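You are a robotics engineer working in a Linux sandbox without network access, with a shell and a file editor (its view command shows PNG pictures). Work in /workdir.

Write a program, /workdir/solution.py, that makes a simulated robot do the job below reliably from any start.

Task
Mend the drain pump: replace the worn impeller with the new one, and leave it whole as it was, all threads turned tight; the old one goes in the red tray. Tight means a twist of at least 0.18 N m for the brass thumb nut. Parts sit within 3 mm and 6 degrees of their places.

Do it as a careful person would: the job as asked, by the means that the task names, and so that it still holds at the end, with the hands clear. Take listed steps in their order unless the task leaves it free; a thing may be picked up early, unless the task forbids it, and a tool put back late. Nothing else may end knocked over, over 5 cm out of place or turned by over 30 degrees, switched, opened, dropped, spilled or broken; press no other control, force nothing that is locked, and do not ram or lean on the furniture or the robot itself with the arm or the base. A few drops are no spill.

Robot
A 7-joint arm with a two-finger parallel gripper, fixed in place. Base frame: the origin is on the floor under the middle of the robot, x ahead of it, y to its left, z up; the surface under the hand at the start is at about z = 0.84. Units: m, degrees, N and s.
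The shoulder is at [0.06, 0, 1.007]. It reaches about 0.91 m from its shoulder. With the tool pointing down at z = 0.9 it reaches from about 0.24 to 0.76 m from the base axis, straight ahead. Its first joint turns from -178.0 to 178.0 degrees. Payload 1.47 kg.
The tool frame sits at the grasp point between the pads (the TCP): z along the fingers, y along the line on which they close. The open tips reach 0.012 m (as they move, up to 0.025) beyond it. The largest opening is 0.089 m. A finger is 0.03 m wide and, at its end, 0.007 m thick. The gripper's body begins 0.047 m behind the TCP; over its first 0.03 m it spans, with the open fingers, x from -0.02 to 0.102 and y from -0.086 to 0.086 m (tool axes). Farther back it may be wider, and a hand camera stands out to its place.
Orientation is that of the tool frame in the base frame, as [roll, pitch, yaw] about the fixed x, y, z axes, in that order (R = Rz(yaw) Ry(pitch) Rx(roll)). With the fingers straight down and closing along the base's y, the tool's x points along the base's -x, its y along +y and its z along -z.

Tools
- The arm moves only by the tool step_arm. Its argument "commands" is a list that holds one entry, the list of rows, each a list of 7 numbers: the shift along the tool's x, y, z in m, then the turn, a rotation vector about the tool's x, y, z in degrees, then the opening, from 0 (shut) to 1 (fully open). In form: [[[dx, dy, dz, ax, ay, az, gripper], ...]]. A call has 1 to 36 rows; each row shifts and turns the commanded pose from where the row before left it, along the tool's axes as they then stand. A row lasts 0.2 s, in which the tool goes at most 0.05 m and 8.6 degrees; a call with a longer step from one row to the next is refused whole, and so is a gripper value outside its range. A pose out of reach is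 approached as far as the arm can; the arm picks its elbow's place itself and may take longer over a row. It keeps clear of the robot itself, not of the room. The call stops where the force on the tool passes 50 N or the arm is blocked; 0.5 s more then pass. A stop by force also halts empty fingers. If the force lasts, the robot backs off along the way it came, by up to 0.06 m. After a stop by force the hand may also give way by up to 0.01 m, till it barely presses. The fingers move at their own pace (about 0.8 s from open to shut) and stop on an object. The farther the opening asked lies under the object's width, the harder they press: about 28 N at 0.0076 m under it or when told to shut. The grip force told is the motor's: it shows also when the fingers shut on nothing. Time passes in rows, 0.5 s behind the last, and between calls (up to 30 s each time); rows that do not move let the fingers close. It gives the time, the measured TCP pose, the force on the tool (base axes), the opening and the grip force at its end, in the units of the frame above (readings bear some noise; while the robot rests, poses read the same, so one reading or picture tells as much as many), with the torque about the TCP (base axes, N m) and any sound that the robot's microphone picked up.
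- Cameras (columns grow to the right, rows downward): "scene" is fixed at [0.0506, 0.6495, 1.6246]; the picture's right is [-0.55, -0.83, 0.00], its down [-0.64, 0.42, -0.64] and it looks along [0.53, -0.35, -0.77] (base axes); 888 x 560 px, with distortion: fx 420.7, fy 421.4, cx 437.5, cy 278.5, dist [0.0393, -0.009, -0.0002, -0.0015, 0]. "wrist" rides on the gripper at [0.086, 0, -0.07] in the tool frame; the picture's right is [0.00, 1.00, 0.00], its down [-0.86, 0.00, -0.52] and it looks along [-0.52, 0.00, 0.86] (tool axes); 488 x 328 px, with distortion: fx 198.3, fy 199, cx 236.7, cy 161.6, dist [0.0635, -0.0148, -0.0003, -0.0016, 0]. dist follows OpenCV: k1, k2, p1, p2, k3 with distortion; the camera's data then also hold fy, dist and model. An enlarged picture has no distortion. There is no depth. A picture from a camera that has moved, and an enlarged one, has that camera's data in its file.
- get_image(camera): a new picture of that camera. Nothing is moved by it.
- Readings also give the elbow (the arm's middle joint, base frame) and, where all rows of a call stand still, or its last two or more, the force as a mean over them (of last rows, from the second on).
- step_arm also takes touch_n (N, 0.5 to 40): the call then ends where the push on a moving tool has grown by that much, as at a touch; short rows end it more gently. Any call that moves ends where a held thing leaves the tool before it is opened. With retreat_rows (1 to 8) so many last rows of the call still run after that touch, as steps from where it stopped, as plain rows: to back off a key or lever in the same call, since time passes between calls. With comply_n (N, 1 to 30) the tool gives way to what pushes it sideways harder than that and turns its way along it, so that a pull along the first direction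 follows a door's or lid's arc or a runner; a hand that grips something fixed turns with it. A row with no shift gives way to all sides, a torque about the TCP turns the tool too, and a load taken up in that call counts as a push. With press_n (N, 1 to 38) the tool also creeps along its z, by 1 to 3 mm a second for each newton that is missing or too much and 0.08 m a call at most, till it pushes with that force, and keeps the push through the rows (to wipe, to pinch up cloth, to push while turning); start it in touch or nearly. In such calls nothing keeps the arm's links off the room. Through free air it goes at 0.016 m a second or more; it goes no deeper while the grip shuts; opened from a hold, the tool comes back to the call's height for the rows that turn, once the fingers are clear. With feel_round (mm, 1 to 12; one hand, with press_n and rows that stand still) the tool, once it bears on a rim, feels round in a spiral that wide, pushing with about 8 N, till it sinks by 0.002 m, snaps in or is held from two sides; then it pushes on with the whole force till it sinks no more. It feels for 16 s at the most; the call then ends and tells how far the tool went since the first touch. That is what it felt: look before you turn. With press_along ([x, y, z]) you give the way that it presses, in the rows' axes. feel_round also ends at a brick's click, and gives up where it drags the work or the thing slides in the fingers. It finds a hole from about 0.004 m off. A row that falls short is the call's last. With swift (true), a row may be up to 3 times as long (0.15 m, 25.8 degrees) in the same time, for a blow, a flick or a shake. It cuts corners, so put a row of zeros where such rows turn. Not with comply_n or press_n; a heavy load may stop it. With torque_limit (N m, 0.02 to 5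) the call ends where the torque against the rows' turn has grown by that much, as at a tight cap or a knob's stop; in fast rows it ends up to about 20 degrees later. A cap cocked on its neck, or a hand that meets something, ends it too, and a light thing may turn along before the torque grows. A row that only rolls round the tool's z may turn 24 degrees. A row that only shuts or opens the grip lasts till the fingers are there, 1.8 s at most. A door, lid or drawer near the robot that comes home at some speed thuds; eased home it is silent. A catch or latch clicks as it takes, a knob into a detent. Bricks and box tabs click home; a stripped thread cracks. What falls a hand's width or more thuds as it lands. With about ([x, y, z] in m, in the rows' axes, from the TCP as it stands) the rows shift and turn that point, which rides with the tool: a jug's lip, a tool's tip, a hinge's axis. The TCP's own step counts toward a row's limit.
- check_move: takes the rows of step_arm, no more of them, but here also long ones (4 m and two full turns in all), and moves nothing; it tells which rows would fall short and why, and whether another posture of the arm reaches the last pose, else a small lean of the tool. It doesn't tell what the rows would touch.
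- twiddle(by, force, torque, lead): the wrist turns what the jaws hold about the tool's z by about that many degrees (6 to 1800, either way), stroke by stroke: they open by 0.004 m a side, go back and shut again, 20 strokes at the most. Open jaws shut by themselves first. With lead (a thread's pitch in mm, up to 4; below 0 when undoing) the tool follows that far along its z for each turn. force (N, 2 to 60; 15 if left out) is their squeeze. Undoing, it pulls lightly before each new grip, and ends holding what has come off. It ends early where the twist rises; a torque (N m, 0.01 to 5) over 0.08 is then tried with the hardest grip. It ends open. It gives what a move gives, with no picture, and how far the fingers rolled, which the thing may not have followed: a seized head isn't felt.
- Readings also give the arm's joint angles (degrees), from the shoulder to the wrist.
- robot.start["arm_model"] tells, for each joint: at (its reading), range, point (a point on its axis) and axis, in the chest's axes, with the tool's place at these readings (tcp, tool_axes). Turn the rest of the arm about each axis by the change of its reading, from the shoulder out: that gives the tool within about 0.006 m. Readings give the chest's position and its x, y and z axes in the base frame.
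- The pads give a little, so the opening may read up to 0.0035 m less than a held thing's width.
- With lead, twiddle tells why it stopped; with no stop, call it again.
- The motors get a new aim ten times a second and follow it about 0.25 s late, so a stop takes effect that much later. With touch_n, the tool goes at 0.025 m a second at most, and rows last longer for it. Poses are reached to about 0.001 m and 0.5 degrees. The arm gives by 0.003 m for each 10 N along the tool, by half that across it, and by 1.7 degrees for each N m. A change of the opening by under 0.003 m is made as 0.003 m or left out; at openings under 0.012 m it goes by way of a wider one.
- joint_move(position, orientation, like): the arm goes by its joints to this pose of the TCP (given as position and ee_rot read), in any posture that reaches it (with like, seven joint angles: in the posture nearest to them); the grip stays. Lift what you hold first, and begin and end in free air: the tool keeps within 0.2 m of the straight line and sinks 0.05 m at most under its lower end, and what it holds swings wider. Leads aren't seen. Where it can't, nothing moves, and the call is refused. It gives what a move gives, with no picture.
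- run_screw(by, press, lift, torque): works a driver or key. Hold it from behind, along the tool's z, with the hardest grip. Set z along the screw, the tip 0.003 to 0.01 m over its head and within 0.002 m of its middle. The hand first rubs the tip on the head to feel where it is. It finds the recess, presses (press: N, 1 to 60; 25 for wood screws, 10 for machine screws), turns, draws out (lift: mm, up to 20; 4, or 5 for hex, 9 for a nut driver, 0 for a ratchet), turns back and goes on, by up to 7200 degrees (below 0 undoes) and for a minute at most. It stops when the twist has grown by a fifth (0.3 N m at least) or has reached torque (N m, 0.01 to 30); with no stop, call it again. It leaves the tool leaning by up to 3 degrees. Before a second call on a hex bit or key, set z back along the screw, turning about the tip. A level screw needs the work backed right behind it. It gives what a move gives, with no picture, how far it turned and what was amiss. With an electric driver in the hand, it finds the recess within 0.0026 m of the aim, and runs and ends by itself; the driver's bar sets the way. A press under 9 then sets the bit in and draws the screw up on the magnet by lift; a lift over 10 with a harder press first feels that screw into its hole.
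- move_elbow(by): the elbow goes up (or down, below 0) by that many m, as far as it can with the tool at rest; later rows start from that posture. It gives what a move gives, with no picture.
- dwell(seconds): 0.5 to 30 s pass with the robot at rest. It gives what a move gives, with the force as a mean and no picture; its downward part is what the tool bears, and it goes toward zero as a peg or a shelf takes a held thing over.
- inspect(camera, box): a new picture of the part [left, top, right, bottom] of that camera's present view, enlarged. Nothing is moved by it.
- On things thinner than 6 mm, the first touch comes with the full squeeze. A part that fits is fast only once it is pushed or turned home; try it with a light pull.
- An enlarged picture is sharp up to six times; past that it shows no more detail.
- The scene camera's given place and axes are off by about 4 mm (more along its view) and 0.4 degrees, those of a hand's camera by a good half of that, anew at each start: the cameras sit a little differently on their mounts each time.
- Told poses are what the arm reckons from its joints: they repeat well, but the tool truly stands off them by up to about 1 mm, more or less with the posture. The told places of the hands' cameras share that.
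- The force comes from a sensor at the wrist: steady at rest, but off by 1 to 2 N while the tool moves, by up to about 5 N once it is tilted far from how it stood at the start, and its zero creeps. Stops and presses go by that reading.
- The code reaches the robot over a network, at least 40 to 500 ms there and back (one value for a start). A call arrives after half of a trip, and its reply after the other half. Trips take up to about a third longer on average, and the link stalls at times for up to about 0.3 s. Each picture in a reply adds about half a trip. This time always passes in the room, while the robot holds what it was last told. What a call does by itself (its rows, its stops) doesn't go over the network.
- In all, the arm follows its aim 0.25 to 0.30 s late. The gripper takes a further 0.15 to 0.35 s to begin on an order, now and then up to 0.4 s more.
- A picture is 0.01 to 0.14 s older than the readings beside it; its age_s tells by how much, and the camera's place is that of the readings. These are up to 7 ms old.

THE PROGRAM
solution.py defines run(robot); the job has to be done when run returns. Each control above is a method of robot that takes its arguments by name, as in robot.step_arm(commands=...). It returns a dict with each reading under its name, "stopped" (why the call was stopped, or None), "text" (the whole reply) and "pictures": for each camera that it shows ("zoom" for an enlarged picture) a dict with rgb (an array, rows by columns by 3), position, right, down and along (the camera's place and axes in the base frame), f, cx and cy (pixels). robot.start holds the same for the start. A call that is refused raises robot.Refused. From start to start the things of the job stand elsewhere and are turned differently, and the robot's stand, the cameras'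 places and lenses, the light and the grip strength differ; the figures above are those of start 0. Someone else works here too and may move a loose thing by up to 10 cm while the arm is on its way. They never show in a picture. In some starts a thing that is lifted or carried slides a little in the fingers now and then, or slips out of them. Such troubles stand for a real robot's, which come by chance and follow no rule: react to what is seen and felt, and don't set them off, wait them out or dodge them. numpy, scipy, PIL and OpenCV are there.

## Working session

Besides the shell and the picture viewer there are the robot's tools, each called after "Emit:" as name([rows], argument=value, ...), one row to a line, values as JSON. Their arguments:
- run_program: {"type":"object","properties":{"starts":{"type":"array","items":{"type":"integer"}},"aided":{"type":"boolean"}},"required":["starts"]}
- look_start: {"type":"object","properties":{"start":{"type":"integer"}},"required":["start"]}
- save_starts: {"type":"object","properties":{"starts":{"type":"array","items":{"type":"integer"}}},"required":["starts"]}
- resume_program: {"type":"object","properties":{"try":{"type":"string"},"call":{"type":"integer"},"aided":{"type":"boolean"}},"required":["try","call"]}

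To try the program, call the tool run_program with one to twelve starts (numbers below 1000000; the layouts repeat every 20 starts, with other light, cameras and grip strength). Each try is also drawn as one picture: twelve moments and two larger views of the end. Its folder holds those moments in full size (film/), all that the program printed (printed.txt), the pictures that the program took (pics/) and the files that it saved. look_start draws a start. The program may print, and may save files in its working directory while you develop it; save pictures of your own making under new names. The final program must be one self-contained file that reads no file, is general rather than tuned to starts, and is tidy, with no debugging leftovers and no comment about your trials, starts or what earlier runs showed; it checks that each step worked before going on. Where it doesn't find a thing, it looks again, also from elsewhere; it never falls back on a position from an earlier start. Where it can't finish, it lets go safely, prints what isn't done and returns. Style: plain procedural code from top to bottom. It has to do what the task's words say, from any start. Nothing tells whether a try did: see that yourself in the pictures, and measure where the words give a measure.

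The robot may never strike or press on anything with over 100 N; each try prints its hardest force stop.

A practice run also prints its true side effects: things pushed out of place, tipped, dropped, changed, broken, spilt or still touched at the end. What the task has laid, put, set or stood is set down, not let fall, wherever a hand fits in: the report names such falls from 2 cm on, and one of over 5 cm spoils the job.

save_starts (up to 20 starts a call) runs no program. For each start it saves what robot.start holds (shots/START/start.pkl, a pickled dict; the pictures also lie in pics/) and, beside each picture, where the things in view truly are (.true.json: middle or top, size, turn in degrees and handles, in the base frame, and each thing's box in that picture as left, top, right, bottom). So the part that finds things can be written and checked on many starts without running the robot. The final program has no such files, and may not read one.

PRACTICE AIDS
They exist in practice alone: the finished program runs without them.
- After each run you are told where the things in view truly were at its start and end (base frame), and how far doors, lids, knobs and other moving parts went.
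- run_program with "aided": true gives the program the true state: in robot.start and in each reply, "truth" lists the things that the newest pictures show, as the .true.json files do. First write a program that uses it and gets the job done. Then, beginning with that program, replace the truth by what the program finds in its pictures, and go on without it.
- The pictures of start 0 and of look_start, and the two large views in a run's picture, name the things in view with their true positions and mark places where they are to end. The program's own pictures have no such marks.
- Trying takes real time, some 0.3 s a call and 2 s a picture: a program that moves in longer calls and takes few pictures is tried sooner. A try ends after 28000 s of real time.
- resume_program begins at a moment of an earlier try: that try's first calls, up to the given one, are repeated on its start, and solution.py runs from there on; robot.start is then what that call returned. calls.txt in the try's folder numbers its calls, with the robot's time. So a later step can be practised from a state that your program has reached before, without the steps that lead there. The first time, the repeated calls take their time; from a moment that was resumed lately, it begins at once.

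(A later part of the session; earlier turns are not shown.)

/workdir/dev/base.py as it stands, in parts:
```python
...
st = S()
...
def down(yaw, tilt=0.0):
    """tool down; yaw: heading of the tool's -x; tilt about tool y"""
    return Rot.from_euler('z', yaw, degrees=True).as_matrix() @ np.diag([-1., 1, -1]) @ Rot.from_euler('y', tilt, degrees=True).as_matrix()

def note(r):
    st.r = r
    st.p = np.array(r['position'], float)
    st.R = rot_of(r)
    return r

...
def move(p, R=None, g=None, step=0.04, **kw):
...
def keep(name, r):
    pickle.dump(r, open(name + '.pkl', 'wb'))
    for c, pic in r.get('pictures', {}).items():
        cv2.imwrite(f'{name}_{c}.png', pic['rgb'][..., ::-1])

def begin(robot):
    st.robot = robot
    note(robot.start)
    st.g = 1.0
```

View /workdir/runs/003_start0/card_scene_zoom.png

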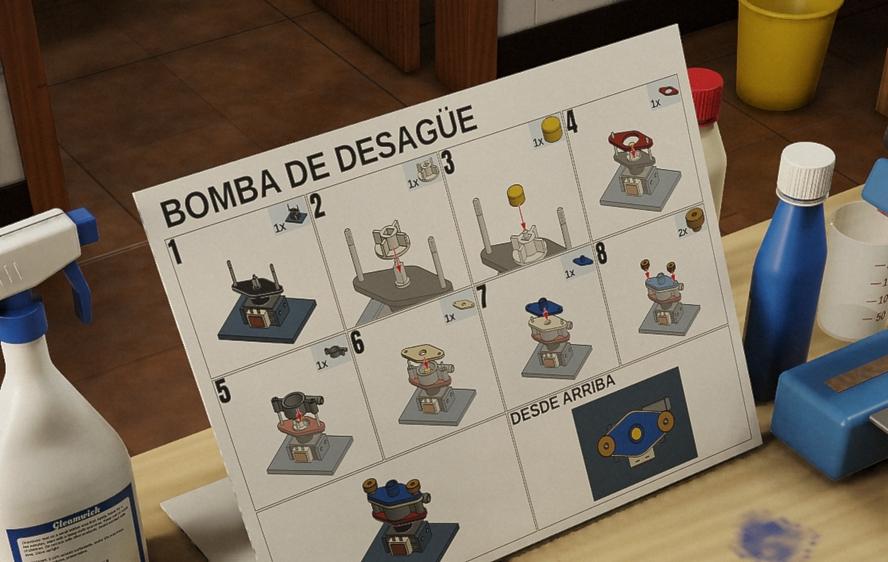

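View /workdir/runs/003_start0/pump_scene_zoom.png

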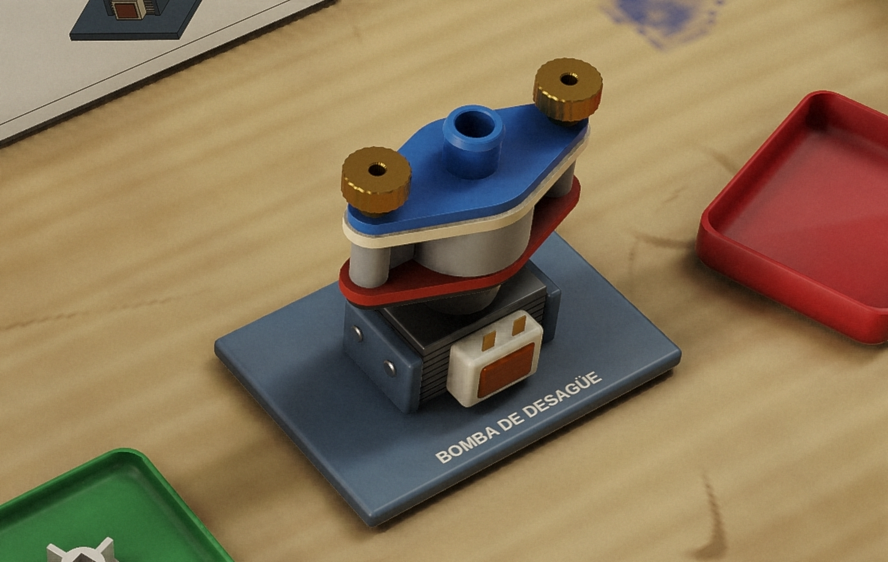

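View /workdir/runs/003_start0/b2_wrist.png

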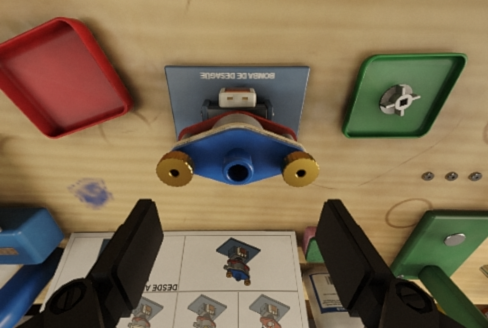

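View /workdir/runs/003_start0/b3_zoom.png

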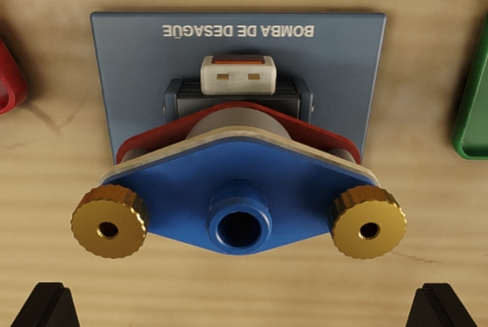

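View /workdir/runs/003_start0/c2_wrist.png

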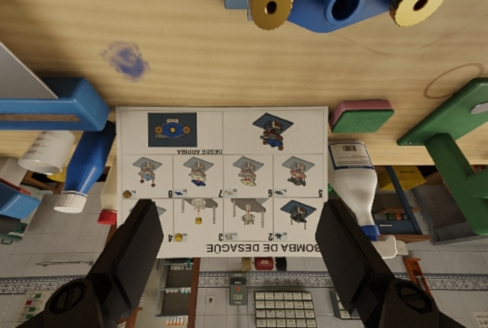

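```bash
cd /workdir && cat > dev/e1.py <<'EOF'
def run(robot):
    begin(robot)
    r = move([0.58, 0.17, 1.14], down(0))
    r = move([0.68, 0.07, 1.10], down(0, -35)); print(r['text'])
    r = robot.get_image(camera='wrist'); keep('c2', r)
    pic = r['pictures']['wrist']
    for i, b in enumerate([[60,60,240,180],[220,60,400,180],[60,150,240,270],[220,150,400,270]]):
        r = robot.inspect(camera='wrist', box=b); keep(f'l{i}', r)
    r = move([0.56, 0.25, 1.14], down(0))
    r = move([0.56, 0.37, 1.0], down(0))
    r = move([0.59, 0.37, 0.92], down(0))
    r = robot.get_image(camera='wrist'); keep('d2', r)
    r = robot.inspect(camera='wrist', box=[190, 70, 290, 170]); keep('d3', r)
    r = move([0.56, 0.37, 1.14], down(0))
    r = move([0.4, -0.1, 1.14], down(0))
    for i, b in enumerate([[370,90,440,150],[420,80,490,135],[460,70,520,130]]):
        r = robot.inspect(camera='scene', box=b); keep(f's{i}', r)
EOF
cat dev/base.py dev/e1.py > solution.py
```

```text
(no output)
```

Emit:
run_program(starts=[0], aided=true)

```text
start 0: the program ran to its end; ended at 17 s after 17 calls; force stops 0; side effects: none; picture: runs/004_start0/film.png
truly, at the start (base frame, m): new impeller middle [0.56, 0.37, 0.852], turned -70.0 degrees; red pump gasket middle [0.58, 0.17, 0.921], turned -90.0 degrees; grey pump chamber middle [0.58, 0.168, 0.937], turned -90.0 degrees; cream wear plate middle [0.58, 0.17, 0.954], turned -90.0 degrees; blue pump cover middle [0.58, 0.17, 0.97], turned -90.0 degrees; brass thumb nut middle [0.58, 0.218, 0.973], turned -90.0 degrees; brass thumb nut middle [0.58, 0.122, 0.973], turned -90.0 degrees; pump scrap top [0.543, -0.032, 0.844], turned -70.0 degrees; red tray middle [0.543, -0.032, 0.852], turned -70.0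 degrees; laundry card middle [0.53, -0.36, 0.84], turned -90.0 degrees; bag sealer arm middle [0.78, -0.307, 0.999], turned to -0.0 degrees (shut 0.0, open 24.0); lid middle [0.871, -0.199, 1.019], turned 101.0 degrees; bag sealer middle [0.715, -0.335, 0.89], turned -90.0 degrees; drain pump motor middle [0.58, 0.17, 0.905], turned -90.0 degrees
truly, at the end (base frame, m): new impeller middle [0.56, 0.37, 0.852], turned -70.0 degrees; red pump gasket middle [0.58, 0.17, 0.921], turned -90.0 degrees; grey pump chamber middle [0.58, 0.168, 0.937], turned -90.0 degrees; cream wear plate middle [0.58, 0.17, 0.954], turned -90.0 degrees; blue pump cover middle [0.58, 0.17, 0.97], turned -90.0 degrees; brass thumb nut middle [0.58, 0.218, 0.973], turned -90.0 degrees; brass thumb nut middle [0.58, 0.122, 0.973], turned -90.0 degrees; pump scrap top [0.543, -0.032, 0.844], turned -70.0 degrees; red tray middle [0.543, -0.032, 0.852], turned -70.0 degrees; laundry card middle [0.53, -0.36, 0.84], turned -90.0 degrees; drain pump motor middle [0.58, 0.17, 0.905], turned -90.0 degrees
truly, parts that move: bag sealer arm turns from 0 (shut) to 24 (open) degrees: -0 at the start, -0 to -0 on the way, -0 at the end; spray bottle trigger turns from 0 (shut) to 20 (open) degrees: -0 at the start, -0 to -0 on the way, -0 at the end; stud press lever turns from 0 (shut) to 38 (open) degrees: -0 at the start, -0 to -0 on the way, -0 at the end; stud press ram slides from 0 (shut) to 46 (open) mm: -0 at the start, -0 to -0 on the way, -0 at the end
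time: 5.4
position: [0.6799, 0.069, 1.1002]
ee_rot: [180.0, 34.9, 179.9]
wrist_force: [-0.4, 2.3, -1.3]
torque: [-0.28, -0.17, -0.19]
grip_width: 0.0887
gripper_force: 0.1
joint angles: [-99.3, -42.1, 83.5, 100.9, 56.7, 54.1, 153.5]
elbow: [0.142, 0.1812, 1.2281]
joints allow a turn about the tool's z of: [20.0, -360.0]
chest position: [0.0001, 0.0002, 1.0072]
chest axes: [[1.0, -0.0001, 0.0], [0.0001, 1.0, 0.0], [0.0, 0.0, 1.0]]
```

```bash
cd /workdir/runs/004_start0; python3 -c "
import cv2,numpy as np
ims=[cv2.rotate(cv2.imread(f'l{i}_zoom.png'),cv2.ROTATE_180) for i in (3,2,1,0)]
print([i.shape for i in ims])
ims=[cv2.resize(i,(720,480),interpolation=cv2.INTER_CUBIC) for i in ims]
cv2.imwrite('/workdir/pics/leaf.png',np.vstack([np.hstack(ims[:2]),np.hstack(ims[2:])]))
"
```

```text
[(327, 488, 3), (327, 488, 3), (327, 488, 3), (327, 488, 3)]
```

View /workdir/pics/leaf.png

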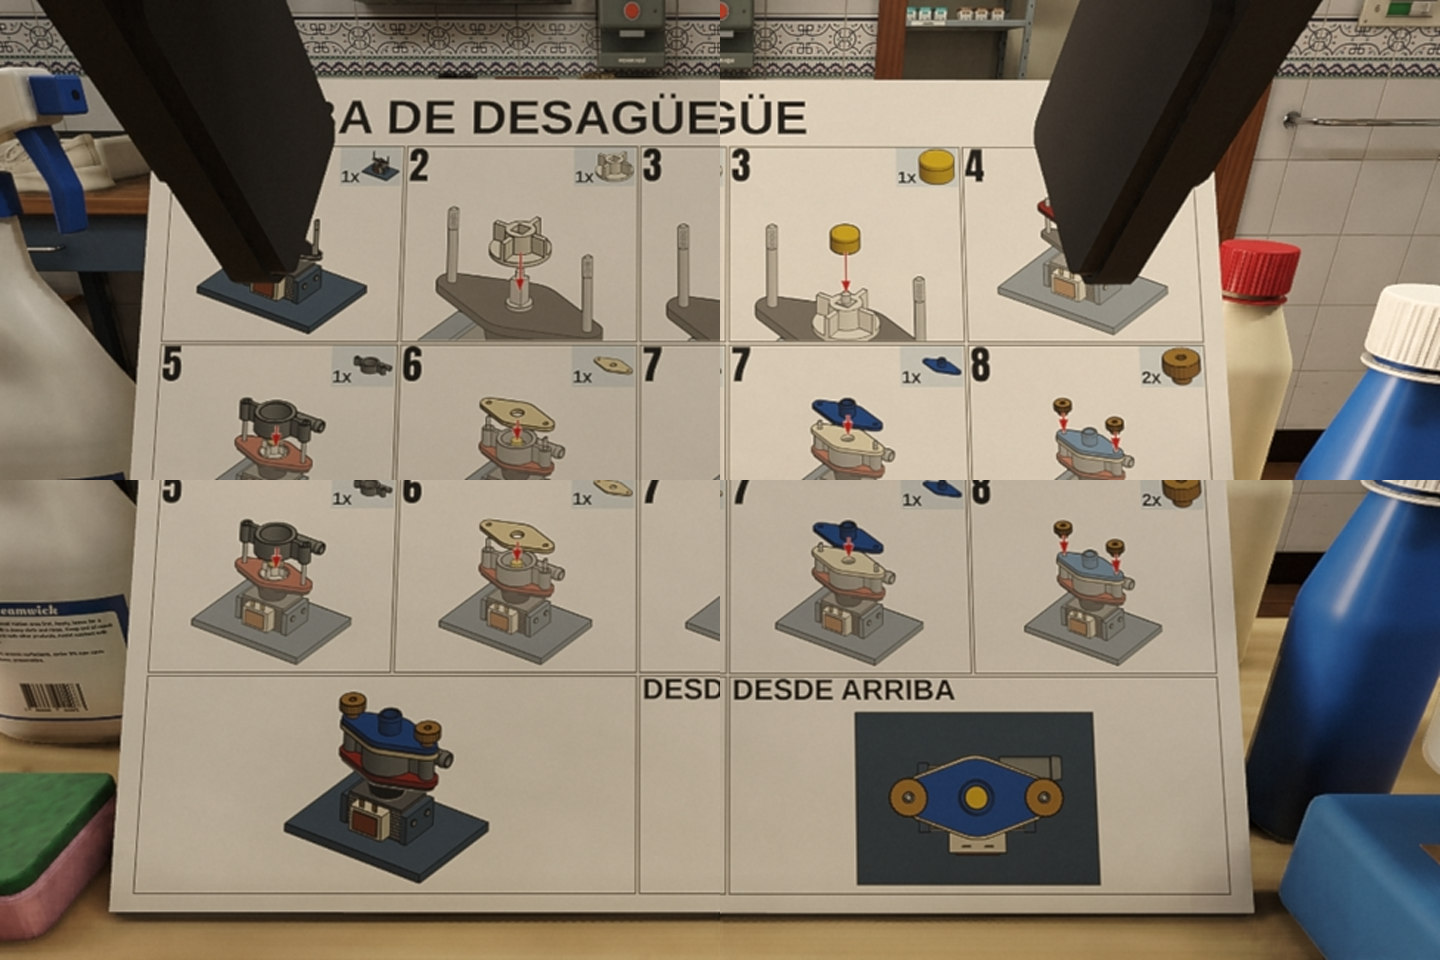

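View /workdir/runs/004_start0/d3_zoom.png

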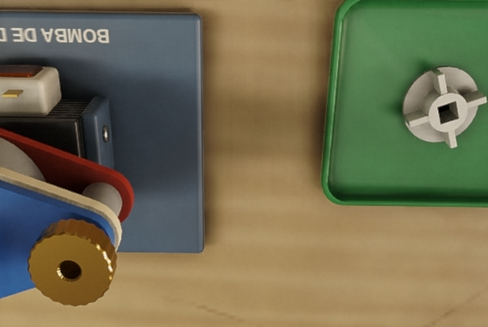

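```bash
cd /workdir/runs/004_start0; cat calls.txt; python3 -c "
import pickle
d=pickle.load(open('d2.pkl','rb')); print(d['text']); print({k:v for k,v in d['pictures']['wrist'].items() if k!='rgb'}); print(d.keys())"
```

```text
1 3.6 s step_arm
2 5.4 s step_arm
3 5.6 s get_image
4 5.9 s inspect
5 6.1 s inspect
6 6.3 s inspect
7 6.5 s inspect
8 8.9 s step_arm
9 10.6 s step_arm
10 11.8 s step_arm
11 12.0 s get_image
12 12.3 s inspect
13 13.2 s step_arm
14 16.1 s step_arm
15 16.3 s inspect
16 16.5 s inspect
17 16.8 s inspect
taken
{'position': array([0.4778, 0.2731, 1.171 ]), 'right': array([-0.011 ,  0.9999, -0.0074]), 'down': array([0.8569, 0.0132, 0.5154]), 'along': array([ 5.154e-01, -7.000e-04, -8.570e-01]), 'f': 198.3, 'cx': 236.7, 'cy': 161.6, 'fy': 199.0, 'dist': array([ 0.0635, -0.0148, -0.0003, -0.0016,  0.    ]), 'model': 'radial', 'age_s': 0.022}
dict_keys(['stopped', 'text', 'taken', 'truth', 'pictures'])
```

View /workdir/runs/004_start0/film.png

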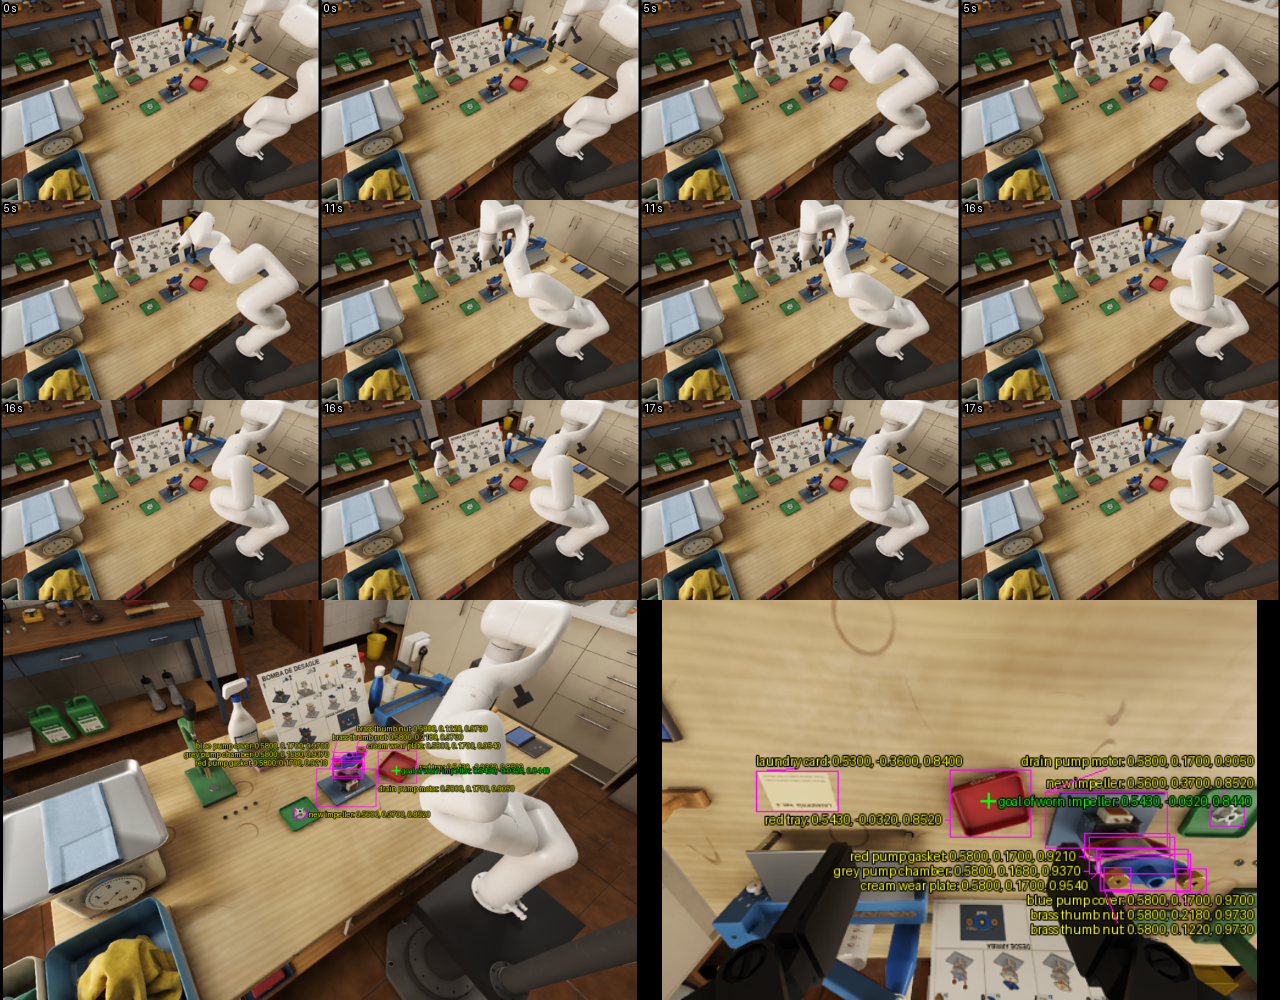

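```bash
cd /workdir && cat > dev/tools.py <<'EOF'
import numpy as np, cv2, json, pickle
def project(pic, P):
    P = np.asarray(P, float)
    d = P - pic['position']
    x, y, z = d @ pic['right'], d @ pic['down'], d @ pic['along']
    x = x / z; y = y / z
    if pic.get('dist') is not None:
        k1, k2, p1, p2, k3 = pic['dist']
        r2 = x*x + y*y
        k = 1 + k1*r2 + k2*r2**2 + k3*r2**3
        x, y = x*k + 2*p1*x*y + p2*(r2+2*x*x), y*k + p1*(r2+2*y*y) + 2*p2*x*y
    return np.stack([pic['f']*x + pic['cx'], pic.get('fy', pic['f'])*y + pic['cy']], -1)
def ortho(pic, c, yaw, z, half, res):
    a = np.radians(yaw); ex = np.array([np.cos(a), np.sin(a), 0]); ey = np.array([-np.sin(a), np.cos(a), 0])
    u = np.arange(-half[0], half[0], res); v = np.arange(half[1], -half[1], -res)
    U, V = np.meshgrid(u, v)
    P = np.array([c[0], c[1], z]) + U[..., None]*ex + V[..., None]*ey
    uv = project(pic, P).astype(np.float32)
    return cv2.remap(pic['rgb'], uv[..., 0], uv[..., 1], cv2.INTER_LINEAR)
def truth(s):
    t = {}
    for c in ('scene', 'wrist'):
        for x in json.load(open(f'/workdir/shots/{s}/pics/000_{c}.true.json'))['things']:
            t[x['name']] = x
    return t
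def start(s): return pickle.load(open(f'/workdir/shots/{s}/start.pkl', 'rb'))
def tile(ims, n):
    h = max(i.shape[0] for i in ims); w = max(i.shape[1] for i in ims)
    ims = [np.pad(i, ((0, h-i.shape[0]), (0, w-i.shape[1]), (0, 0))) for i in ims]
    while len(ims) % n: ims.append(np.zeros_like(ims[0]))
    return np.vstack([np.hstack(ims[i:i+n]) for i in range(0, len(ims), n)])
def save(name, rgb): cv2.imwrite('/workdir/pics/' + name + '.png', np.ascontiguousarray(rgb[..., ::-1]))
EOF
cd dev; python3 -c "
from tools import *
ims=[]
for s in range(20):
    d=start(s); t=truth(s); g=t['red pump gasket']
    im=ortho(d['pictures']['scene'],g['centre'],g['yaw'],0.84,(0.45,0.36),0.0025).copy()
    cv2.putText(im,str(s),(5,20),0,0.7,(255,255,0),2)
    ims.append(im)
save('ortho',tile(ims,4))
"
```

```text
(no output)
```

View /workdir/pics/ortho.png

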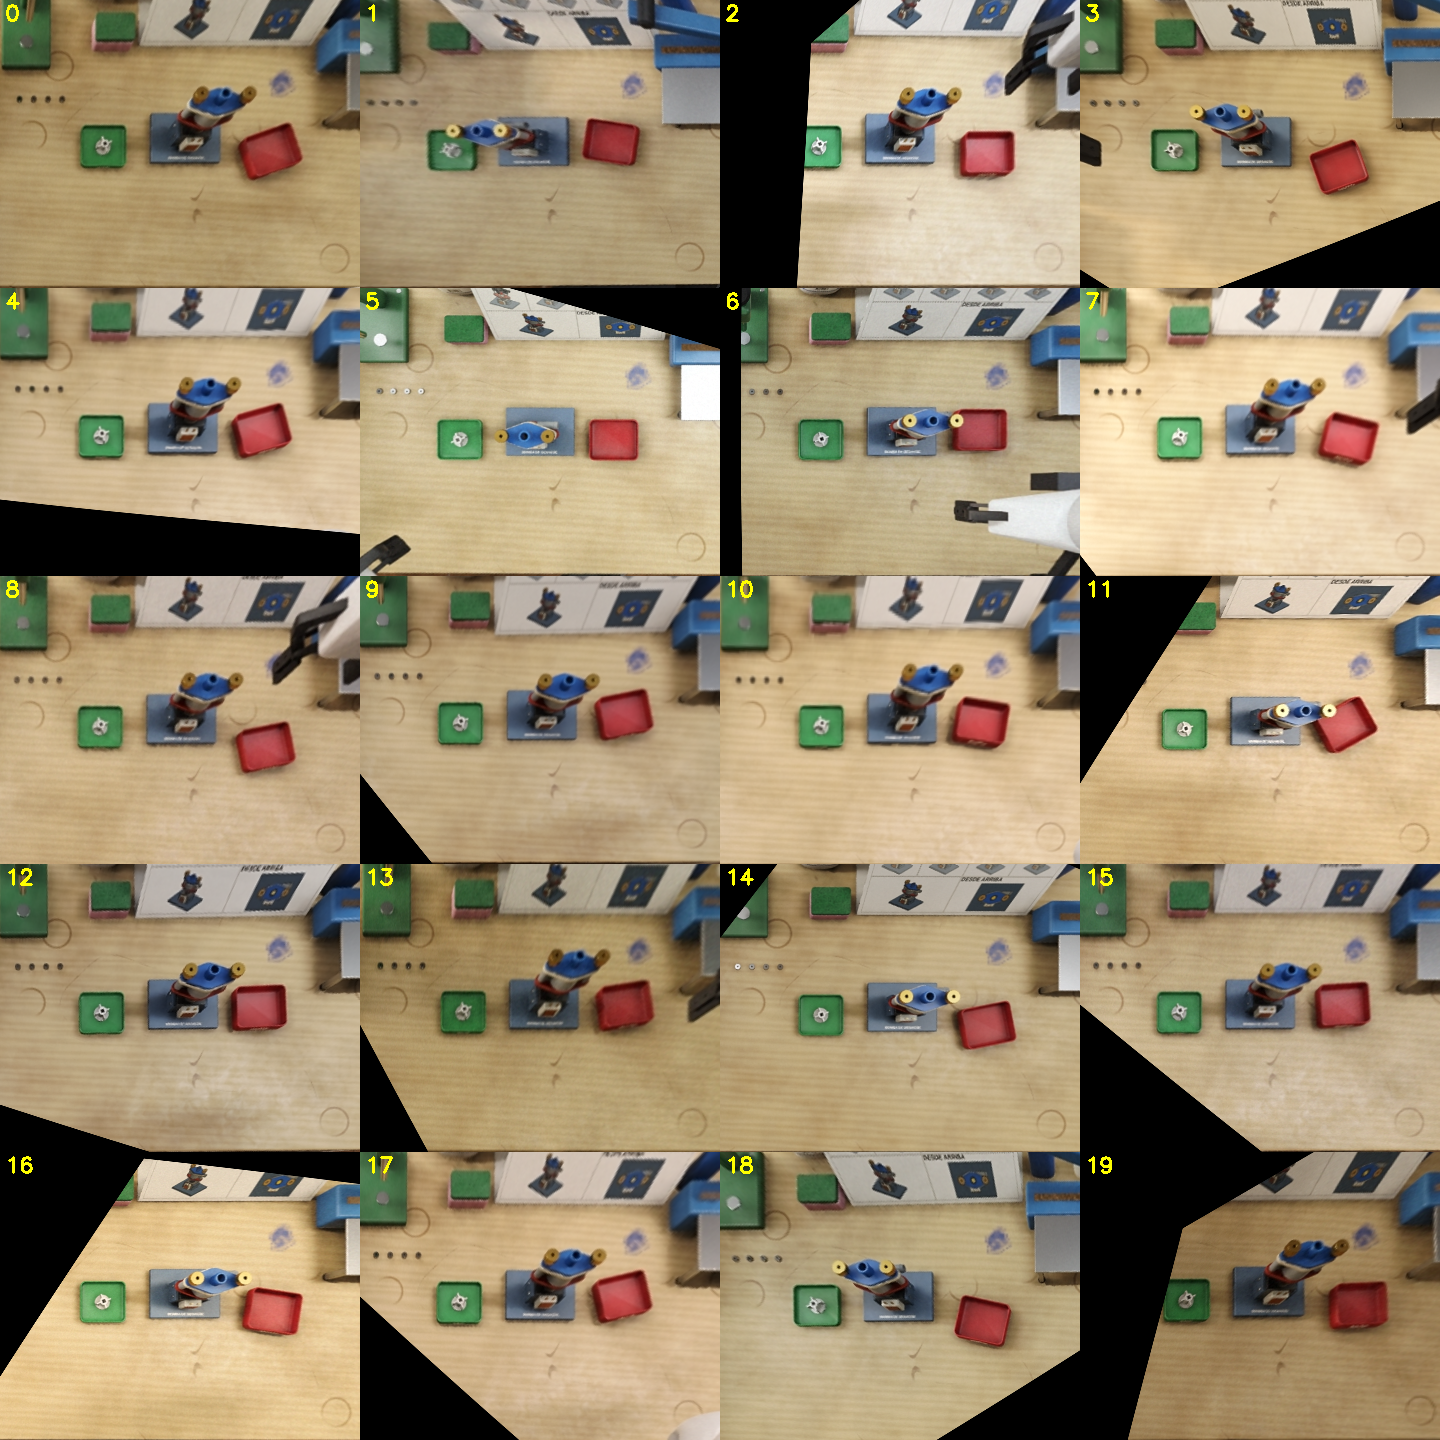

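```bash
cd /workdir && cat >> dev/base.py <<'EOF'

def show(tag, r=None, names=()):
    r = r or st.r
    print(tag, 't', r.get('time'), 'p', r.get('position'), r.get('ee_rot'), 'F', r.get('wrist_force'), 'T', r.get('torque'), 'w', r.get('grip_width'), r.get('gripper_force'), 'q', r.get('joint angles'), 'STOP' if r['stopped'] else '', r['stopped'] or '')
    extra = [l for l in r['text'].split('\n') if not l.startswith(('time','position','ee_rot','wrist_force','torque:','grip_width','gripper_force','joint','elbow','chest'))]
    if extra: print('    ', extra)

def things(names, cam='wrist', name=None, box=None):
    r = st.robot.get_image(camera=cam) if box is None else st.robot.inspect(camera=cam, box=box)
    if name: keep(name, r)
    for t in r.get('truth', []):
        if any(n in t['name'] for n in names): print('      ', {k: v for k, v in t.items() if k != 'box'})
    return r

def grip(w):
    st.g = float(np.clip(w / 0.089, 0, 1))
    return note(st.robot.step_arm(commands=[[[0, 0, 0, 0, 0, 0, st.g]]]))

def rpy(R): return [float(v) for v in Rot.from_matrix(R).as_euler('xyz', degrees=True)]
EOF
cat > dev/e1.py <<'EOF'
def run(robot):
    begin(robot)
    r = note(robot.joint_move(position=[0.45, 0.1, 1.14], orientation=rpy(down(90)), like=[12, -10, 0, 90, 0, 90, 90])); show('jm')
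    move([0.40, 0.1, 0.90], down(90)); show('low')
    for w in (0.089, 0.075, 0.06, 0.045, 0.03, 0.015, 0.0):
        grip(w)
        move([0.40, 0.1, 0.875], down(90))
        move([0.40, 0.1, 0.84], down(90), step=0.002, touch_n=3); show(f'touch {w}')
        r = note(robot.dwell(seconds=0.5)); show('   dwell')
        move([0.40, 0.1, 0.89], down(90))
    grip(0.045)
    move([0.40, 0.1, 1.06], down(90))
    move([0.58, 0.122, 1.06], down(90))
    move([0.58, 0.122, 0.991], down(90)); show('at nut')
    things(['nut'], name='n0')
    r = note(robot.twiddle(by=-360, force=30, lead=-1.0)); show('tw'); print(r['text'])
    things(['nut'], name='n1')
    r = note(robot.twiddle(by=-360, force=30, lead=-1.0)); show('tw')
    things(['nut'], name='n2')
EOF
cat dev/base.py dev/e1.py > solution.py
```

```text
(no output)
```

Emit:
run_program(starts=[0], aided=true)

```text
start 0: the program ran to its end; ended at 119 s after 46 calls; force stops 0; side effects: none; picture: runs/005_start0/film.png
truly, at the start (base frame, m): new impeller middle [0.56, 0.37, 0.852], turned -70.0 degrees; red pump gasket middle [0.58, 0.17, 0.921], turned -90.0 degrees; grey pump chamber middle [0.58, 0.168, 0.937], turned -90.0 degrees; cream wear plate middle [0.58, 0.17, 0.954], turned -90.0 degrees; blue pump cover middle [0.58, 0.17, 0.97], turned -90.0 degrees; brass thumb nut middle [0.58, 0.218, 0.973], turned -90.0 degrees; brass thumb nut middle [0.58, 0.122, 0.973], turned -90.0 degrees; pump scrap top [0.543, -0.032, 0.844], turned -70.0 degrees; red tray middle [0.543, -0.032, 0.852], turned -70.0 degrees; laundry card middle [0.53, -0.36, 0.84], turned -90.0 degrees; bag sealer arm middle [0.78, -0.307, 0.999], turned to -0.0 degrees (shut 0.0, open 24.0); lid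 middle [0.871, -0.199, 1.019], turned 101.0 degrees; bag sealer middle [0.715, -0.335, 0.89], turned -90.0 degrees; drain pump motor middle [0.58, 0.17, 0.905], turned -90.0 degrees
truly, at the end (base frame, m): new impeller middle [0.56, 0.37, 0.852], turned -70.0 degrees; red pump gasket middle [0.58, 0.17, 0.921], turned -90.0 degrees; grey pump chamber middle [0.58, 0.168, 0.937], turned -90.0 degrees; cream wear plate middle [0.58, 0.17, 0.954], turned -90.0 degrees; blue pump cover middle [0.58, 0.17, 0.97], turned -90.0 degrees; yellow shaft cap middle [0.58, 0.17, 0.944], turned -90.0 degrees; brass thumb nut middle [0.58, 0.218, 0.973], turned -90.0 degrees; brass thumb nut middle [0.58, 0.122, 0.975], turned -97.0 degrees; worn impeller middle [0.58, 0.17, 0.929], turned -90.0 degrees; pump scrap top [0.543, -0.032, 0.844], turned -70.0 degrees; drain pump motor middle [0.58, 0.17, 0.905], turned -90.0 degrees; red tray middle [0.543, -0.032, 0.852], turned -70.0 degrees; green spares tray middle [0.56, 0.37, 0.847], turned -90.0 degrees; drain pump leaflet middle [0.905, 0.072, 0.973], turned -90.0 degrees; sponge middle [0.83, 0.35, 0.856]; press stud middle [0.68, 0.47, 0.842], turned 90.0 degrees
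truly, parts that move: bag sealer arm turns from 0 (shut) to 24 (open) degrees: -0 at the start, -0 to -0 on the way, -0 at the end; spray bottle trigger turns from 0 (shut) to 20 (open) degrees: -0 at the start, -0 to -0 on the way, -0 at the end
 stopped in row 8: the force on the tool changed by as much as was asked; the commanded pose now lies on the row's line, as far along as the tool got
     ["stopped in row 8: the force on the tool changed by as much as was asked; the commanded pose now lies on the row's line, as far along as the tool got"]
   dwell t 50.5 p [0.4002, 0.1004, 0.8642] [-180.0, -0.1, -90.1] F [0.0, 0.1, 0.0] T [-0.01, 0.01, 0.0] w 0.0 22.5 q [1.8, -13.3, 14.8, 149.0, 4.7, 44.0, 103.0]  
     ['mean force: [-0.18, 0.02, 0.17]']
at nut t 57.5 p [0.5794, 0.1211, 0.9911] [-179.9, -0.2, -90.1] F [-0.4, -0.1, 0.2] T [0.01, -0.05, 0.0] w 0.0452 0.1 q [0.8, 11.7, 13.8, 98.9, -3.1, 69.8, 105.4]  
       {'name': 'brass thumb nut', 'centre': [0.58, 0.218, 0.973], 'size': [0.027, 0.027, 0.02], 'yaw': -90.0, 'tilt': 0, 'foot_top_z': [0.963, 0.983]}
       {'name': 'brass thumb nut', 'centre': [0.58, 0.122, 0.973], 'size': [0.027, 0.027, 0.02], 'yaw': -90.0, 'tilt': 0, 'foot_top_z': [0.963, 0.983]}
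tw t 83.9 p [0.58, 0.1225, 0.9919] [-179.9, 0.0, 83.0] F [0.0, -0.1, -0.1] T [0.01, -0.01, 0.01] w 0.0409 0.1 q [-8.1, 12.6, 23.8, 98.4, -5.3, 70.2, -66.1]  
     ['mean force: [-0.03, 0.08, -0.01]', 'fingers rolled: -360.0', 'strokes: 3']
time: 83.9
position: [0.58, 0.1225, 0.9919]
ee_rot: [-179.9, 0.0, 83.0]
wrist_force: [0.0, -0.1, -0.1]
mean force: [-0.03, 0.08, -0.01]
torque: [0.01, -0.01, 0.01]
grip_width: 0.0409
gripper_force: 0.1
joint angles: [-8.1, 12.6, 23.8, 98.4, -5.3, 70.2, -66.1]
elbow: [0.1719, 0.0051, 1.2829]
chest position: [0.0001, 0.0002, 1.0072]
chest axes: [[1.0, 0.0, 0.0], [0.0, 1.0, 0.0], [0.0, 0.0, 1.0]]
fingers rolled: -360.0
strokes: 3
       {'name': 'brass thumb nut', 'centre': [0.58, 0.218, 0.973], 'size': [0.027, 0.027, 0.02], 'yaw': -90.0, 'tilt': 0, 'foot_top_z': [0.963, 0.983]}
       {'name': 'brass thumb nut', 'centre': [0.58, 0.122, 0.974], 'size': [0.027, 0.027, 0.02], 'yaw': -97.0, 'tilt': 0, 'foot_top_z': [0.964, 0.984]}
tw t 119.1 p [0.58, 0.1225, 0.9926] [-179.5, -0.1, 83.2] F [-0.1, 0.1, 0.1] T [-0.01, -0.01, 0.01] w 0.0409 0.0 q [-3.9, 12.5, 19.0, 97.9, -4.0, 70.7, -67.1]  
     ['mean force: [-0.09, 0.07, 0.18]', 'fingers rolled: -360.0', 'strokes: 4']
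       {'name': 'brass thumb nut', 'centre': [0.58, 0.218, 0.973], 'size': [0.027, 0.027, 0.02], 'yaw': -90.0, 'tilt': 0, 'foot_top_z': [0.963, 0.983]}
       {'name': 'brass thumb nut', 'centre': [0.58, 0.122, 0.975], 'size': [0.027, 0.027, 0.02], 'yaw': -97.0, 'tilt': 0, 'foot_top_z': [0.965, 0.985]}
```

```bash
cd /workdir/runs/005_start0; grep -E "^(jm|low|touch|   dwell)" printed.txt | cut -c1-170; tail -8 calls.txt
```

```text
jm t 1.9 p [0.4499, 0.101, 1.1397] [-179.9, -0.2, -89.7] F [-0.3, 0.1, -0.2] T [-0.02, -0.05, 0.01] w 0.0887 0.0 q [2.1, -13.3, 10.5, 102.3, 2.2, 90.8, 102.1]  
low t 3.9 p [0.3994, 0.0995, 0.9003] [179.8, 0.1, -90.5] F [-0.3, -0.1, -0.1] T [0.01, -0.03, 0.0] w 0.0887 0.1 q [2.9, -17.7, 13.1, 146.2, 5.3, 51.4, 102.6]  
touch 0.089 t 9.2 p [0.4006, 0.1002, 0.8521] [-179.8, -0.1, -89.9] F [-0.2, -0.2, 0.5] T [0.01, 0.0, 0.01] w 0.0887 0.1 q [2.6, -11.7, 14.2, 150.0, 4.1, 41.3, 103.3] STOP
   dwell t 10.3 p [0.4006, 0.1003, 0.8522] [-179.7, -0.1, -90.0] F [-0.1, 0.0, 0.1] T [-0.01, -0.01, 0.0] w 0.0887 0.0 q [2.6, -11.8, 14.2, 150.0, 4.1, 41.2, 103.4]  
touch 0.075 t 16.3 p [0.4006, 0.1001, 0.8573] [-179.8, -0.1, -89.9] F [-0.1, 0.2, 0.4] T [-0.04, 0.04, 0.02] w 0.0752 0.3 q [2.4, -12.4, 14.2, 149.6, 4.3, 42.4, 103.1] ST
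   dwell t 17.5 p [0.4006, 0.1001, 0.8573] [-179.8, -0.1, -90.0] F [-0.2, 0.2, 0.3] T [-0.04, 0.01, 0.01] w 0.0749 0.3 q [2.4, -12.4, 14.2, 149.6, 4.3, 42.3, 103.1]  
touch 0.06 t 23.4 p [0.4005, 0.1, 0.8608] [-179.9, -0.1, -89.9] F [-0.3, -0.2, 0.5] T [0.0, 0.04, 0.02] w 0.0599 0.1 q [2.3, -12.9, 14.3, 149.3, 4.5, 43.2, 102.9] STOP st
   dwell t 24.6 p [0.4005, 0.1, 0.8609] [-179.8, -0.1, -90.0] F [-0.1, -0.1, 0.1] T [0.01, 0.02, 0.01] w 0.0599 0.4 q [2.3, -13.0, 14.3, 149.4, 4.5, 43.1, 103.0]  
touch 0.045 t 30.1 p [0.4007, 0.0996, 0.8635] [179.7, -0.2, -89.7] F [-0.6, 0.0, 0.9] T [0.0, -0.03, 0.0] w 0.0448 0.1 q [2.2, -12.9, 14.3, 148.7, 4.4, 44.3, 102.6] STOP 
   dwell t 31.3 p [0.4007, 0.0996, 0.8635] [179.7, -0.2, -89.6] F [-0.5, -0.1, 0.6] T [0.0, -0.03, 0.0] w 0.0448 0.1 q [2.2, -12.9, 14.3, 148.7, 4.4, 44.3, 102.6]  
touch 0.03 t 36.5 p [0.3999, 0.1006, 0.8649] [180.0, 0.2, -90.1] F [-0.2, 0.0, 0.2] T [-0.01, -0.03, 0.01] w 0.0301 0.1 q [2.2, -13.5, 14.3, 149.1, 5.1, 44.1, 102.6] STOP
   dwell t 37.6 p [0.3999, 0.1006, 0.8649] [180.0, 0.2, -90.2] F [-0.2, 0.1, 0.2] T [-0.03, -0.02, 0.0] w 0.0301 0.0 q [2.2, -13.5, 14.3, 149.1, 5.1, 44.1, 102.6]  
touch 0.015 t 43.0 p [0.4003, 0.1005, 0.865] [179.9, -0.2, -89.6] F [0.0, -0.1, 0.2] T [0.0, 0.01, 0.0] w 0.0148 0.0 q [2.0, -13.3, 14.6, 148.8, 4.6, 44.4, 102.6] STOP st
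   dwell t 44.1 p [0.4003, 0.1005, 0.865] [179.9, -0.2, -89.6] F [-0.1, 0.0, 0.3] T [-0.01, 0.0, 0.01] w 0.0148 0.1 q [2.0, -13.3, 14.6, 148.8, 4.6, 44.3, 102.6]  
touch 0.0 t 49.4 p [0.4, 0.1004, 0.8642] [-180.0, -0.1, -90.1] F [-0.4, -0.1, 0.5] T [-0.01, 0.0, 0.0] w 0.0 22.4 q [1.8, -13.3, 14.8, 149.0, 4.7, 44.1, 103.0] STOP stopp
   dwell t 50.5 p [0.4002, 0.1004, 0.8642] [-180.0, -0.1, -90.1] F [0.0, 0.1, 0.0] T [-0.01, 0.01, 0.0] w 0.0 22.5 q [1.8, -13.3, 14.8, 149.0, 4.7, 44.0, 103.0]  
39 54.8 s step_arm
40 56.4 s step_arm
41 57.5 s step_arm
42 57.7 s get_image
43 83.9 s twiddle
44 84.1 s get_image
45 119.1 s twiddle
46 119.3 s get_image
```

View /workdir/runs/005_start0/n1_wrist.png

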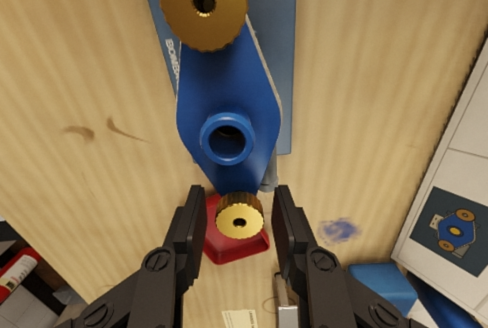

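```bash
cd /workdir && cat >> dev/base.py <<'EOF'

def tip(w): return float(np.interp(w, [0, .015, .03, .045, .06, .075, .089], [.0242, .025, .0249, .0235, .0208, .0173, .0121]))

def put(xy, R, zguess, open_w, high=1.06):
    move([st.p[0], st.p[1], high], st.R)
    move([xy[0], xy[1], high], R)
    move([xy[0], xy[1], zguess + 0.012], R)
    move([xy[0], xy[1], zguess - 0.01], R, step=0.002, touch_n=3); show('put')
    grip(open_w)
    move([xy[0], xy[1], high], R)
EOF
cat > dev/e1.py <<'EOF'
def run(robot):
    begin(robot)
    st.g = 0.045/0.089
    note(robot.dwell(seconds=0.5))
    r = note(robot.twiddle(by=-1800, force=30, lead=-1.0)); show('tw')
    things(['nut'], name='n1')
    if r['gripper_force'] < 5:
        r = note(robot.twiddle(by=-1800, force=30, lead=-1.0)); show('tw')
        things(['nut'], name='n2')
    st.g = 0.0
    move(st.p + [0, 0, 0.05]); show('up')
    things(['nut'], name='n3')
    things([], name='n4', box=[180, 150, 300, 270])
    put([0.44, 0.02], down(90), 0.84 + 0.028, 0.045)
    things(['nut'], name='n5')
    move([0.58, 0.218, 1.06], down(90))
    move([0.58, 0.218, 0.991], down(90)); show('at nut')
    for i in range(3):
        r = note(robot.twiddle(by=-1800, force=30, lead=-1.0)); show('tw')
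        things(['nut'], name=f'm{i}')
        if r['gripper_force'] > 5: break
    st.g = 0.0
    move(st.p + [0, 0, 0.05]); show('up')
    put([0.38, 0.02], down(90), 0.84 + 0.028, 0.045)
    move([0.58, 0.17, 1.06], down(90))
    things(['nut', 'cover'], name='o')
EOF
cat dev/base.py dev/e1.py > solution.py
```

```text
(no output)
```

Emit:
resume_program(try="runs/005_start0", call=45, aided=true)

```text
start 0: the program ran to its end; ended at 316 s after 33 calls; force stops 0; side effects: none; picture: runs/006_start0/film.png
truly, at the start (base frame, m): new impeller middle [0.56, 0.37, 0.852], turned -70.0 degrees; red pump gasket middle [0.58, 0.17, 0.921], turned -90.0 degrees; grey pump chamber middle [0.58, 0.168, 0.937], turned -90.0 degrees; cream wear plate middle [0.58, 0.17, 0.954], turned -90.0 degrees; blue pump cover middle [0.58, 0.17, 0.97], turned -90.0 degrees; brass thumb nut middle [0.58, 0.218, 0.973], turned -90.0 degrees; brass thumb nut middle [0.58, 0.122, 0.973], turned -90.0 degrees; pump scrap top [0.543, -0.032, 0.844], turned -70.0 degrees; red tray middle [0.543, -0.032, 0.852], turned -70.0 degrees; laundry card middle [0.53, -0.36, 0.84], turned -90.0 degrees; bag sealer arm middle [0.78, -0.307, 0.999], turned to -0.0 degrees (shut 0.0, open 24.0); lid middle [0.871, -0.199, 1.019], turned 101.0 degrees; bag sealer middle [0.715, -0.335, 0.89], turned -90.0 degrees; drain pump motor middle [0.58, 0.17, 0.905], turned -90.0 degrees
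truly, at the end (base frame, m): new impeller middle [0.56, 0.37, 0.852], turned -70.0 degrees; red pump gasket middle [0.58, 0.17, 0.921], turned -90.0 degrees; grey pump chamber middle [0.58, 0.168, 0.937], turned -90.0 degrees; cream wear plate middle [0.58, 0.17, 0.954], turned -90.0 degrees; blue pump cover middle [0.58, 0.17, 0.97], turned -90.0 degrees; brass thumb nut middle [0.58, 0.218, 0.973], turned -90.0 degrees; brass thumb nut middle [0.543, -0.079, 0.854], turned 37.0 degrees; pump scrap top [0.543, -0.033, 0.844], turned -70.0 degrees; red tray middle [0.543, -0.033, 0.852], turned -70.0 degrees; drain pump motor middle [0.58, 0.17, 0.905], turned -90.0 degrees; green spares tray middle [0.56, 0.37, 0.847], turned -90.0 degrees; drain pump leaflet middle [0.905, 0.072, 0.973], turned -90.0 degrees
truly, parts that move: bag sealer arm turns from 0 (shut) to 24 (open) degrees: -0 at the start, -0 to -0 on the way, -0 at the end; spray bottle trigger turns from 0 (shut) to 20 (open) degrees: -0 at the start, -0 to -0 on the way, -0 at the end
b nut', 'centre': [0.579, 0.123, 1.034], 'size': [0.027, 0.027, 0.02], 'yaw': -8.0, 'tilt': 2, 'foot_top_z': [1.023, 1.044]}
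put t 275.5 p [0.4766, 0.0474, 1.0585] [-179.9, -0.1, -115.4] F [-0.4, 0.2, -0.1] T [-0.04, -0.05, 0.0] w 0.0268 28.7 q [-30.1, 101.7, 154.2, 104.7, -86.5, 154.9, -175.2]  
       {'name': 'brass thumb nut', 'centre': [0.58, 0.218, 0.973], 'size': [0.027, 0.027, 0.02], 'yaw': -90.0, 'tilt': 0, 'foot_top_z': [0.963, 0.983]}
       {'name': 'brass thumb nut', 'centre': [0.543, -0.079, 0.854], 'size': [0.027, 0.027, 0.02], 'yaw': 37.0, 'tilt': 180, 'foot_top_z': [0.844, 0.864]}
at nut t 280.5 p [0.4772, 0.0479, 1.0579] [-179.9, -0.1, -115.4] F [-0.3, 0.2, 0.5] T [-0.04, -0.04, 0.0] w 0.0448 0.0 q [-28.3, 102.6, 155.9, 104.7, -88.1, 156.6, -175.2]  
     ['out of reach, approached as far as the arm can: row 1 (row 1: joint 7 at its end (1 is at the shoulder); short by 0.035 m and 4.0 degrees)']
tw t 283.3 p [0.4772, 0.0479, 1.0578] [-179.9, -0.1, -115.1] F [-0.4, 0.3, 0.4] T [-0.05, -0.04, 0.0] w 0.0 20.1 q [-28.3, 102.6, 155.8, 104.7, -88.0, 156.6, -175.4] STOP the jaws are shut, and hold nothing
     ['mean force: [-0.39, 0.18, 0.38]', 'fingers rolled: 0.0', 'strokes: 0', 'stopped: the jaws are shut, and hold nothing']
       {'name': 'brass thumb nut', 'centre': [0.58, 0.218, 0.973], 'size': [0.027, 0.027, 0.02], 'yaw': -90.0, 'tilt': 0, 'foot_top_z': [0.963, 0.983]}
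       {'name': 'brass thumb nut', 'centre': [0.543, -0.079, 0.854], 'size': [0.027, 0.027, 0.02], 'yaw': 37.0, 'tilt': 180, 'foot_top_z': [0.844, 0.864]}
up t 284.6 p [0.4776, 0.0483, 1.0953] [180.0, -0.1, -115.1] F [-0.4, 0.2, 0.1] T [-0.04, -0.05, 0.0] w 0.0 19.9 q [-27.6, 95.6, 156.3, 97.9, -85.9, 156.5, -175.5]  
     ["out of reach, approached as far as the arm can: row 2 (row 2: the arm would meet the robot's body; short by 0.013 m and 0.0 degrees)"]
put t 312.7 p [0.4712, 0.048, 1.0485] [179.6, 0.0, -114.1] F [-0.5, 0.2, 0.2] T [-0.03, -0.07, -0.01] w 0.0 19.9 q [-30.0, 104.0, 154.6, 106.8, -86.0, 155.4, -175.1]  
       {'name': 'blue pump cover', 'centre': [0.58, 0.17, 0.97], 'size': [0.117, 0.054, 0.026], 'yaw': -90.0, 'tilt': 0, 'foot_top_z': [0.957, 0.983]}
       {'name': 'brass thumb nut', 'centre': [0.58, 0.218, 0.973], 'size': [0.027, 0.027, 0.02], 'yaw': -90.0, 'tilt': 0, 'foot_top_z': [0.963, 0.983]}
       {'name': 'brass thumb nut', 'centre': [0.543, -0.079, 0.854], 'size': [0.027, 0.027, 0.02], 'yaw': 37.0, 'tilt': 180, 'foot_top_z': [0.844, 0.864]}
```

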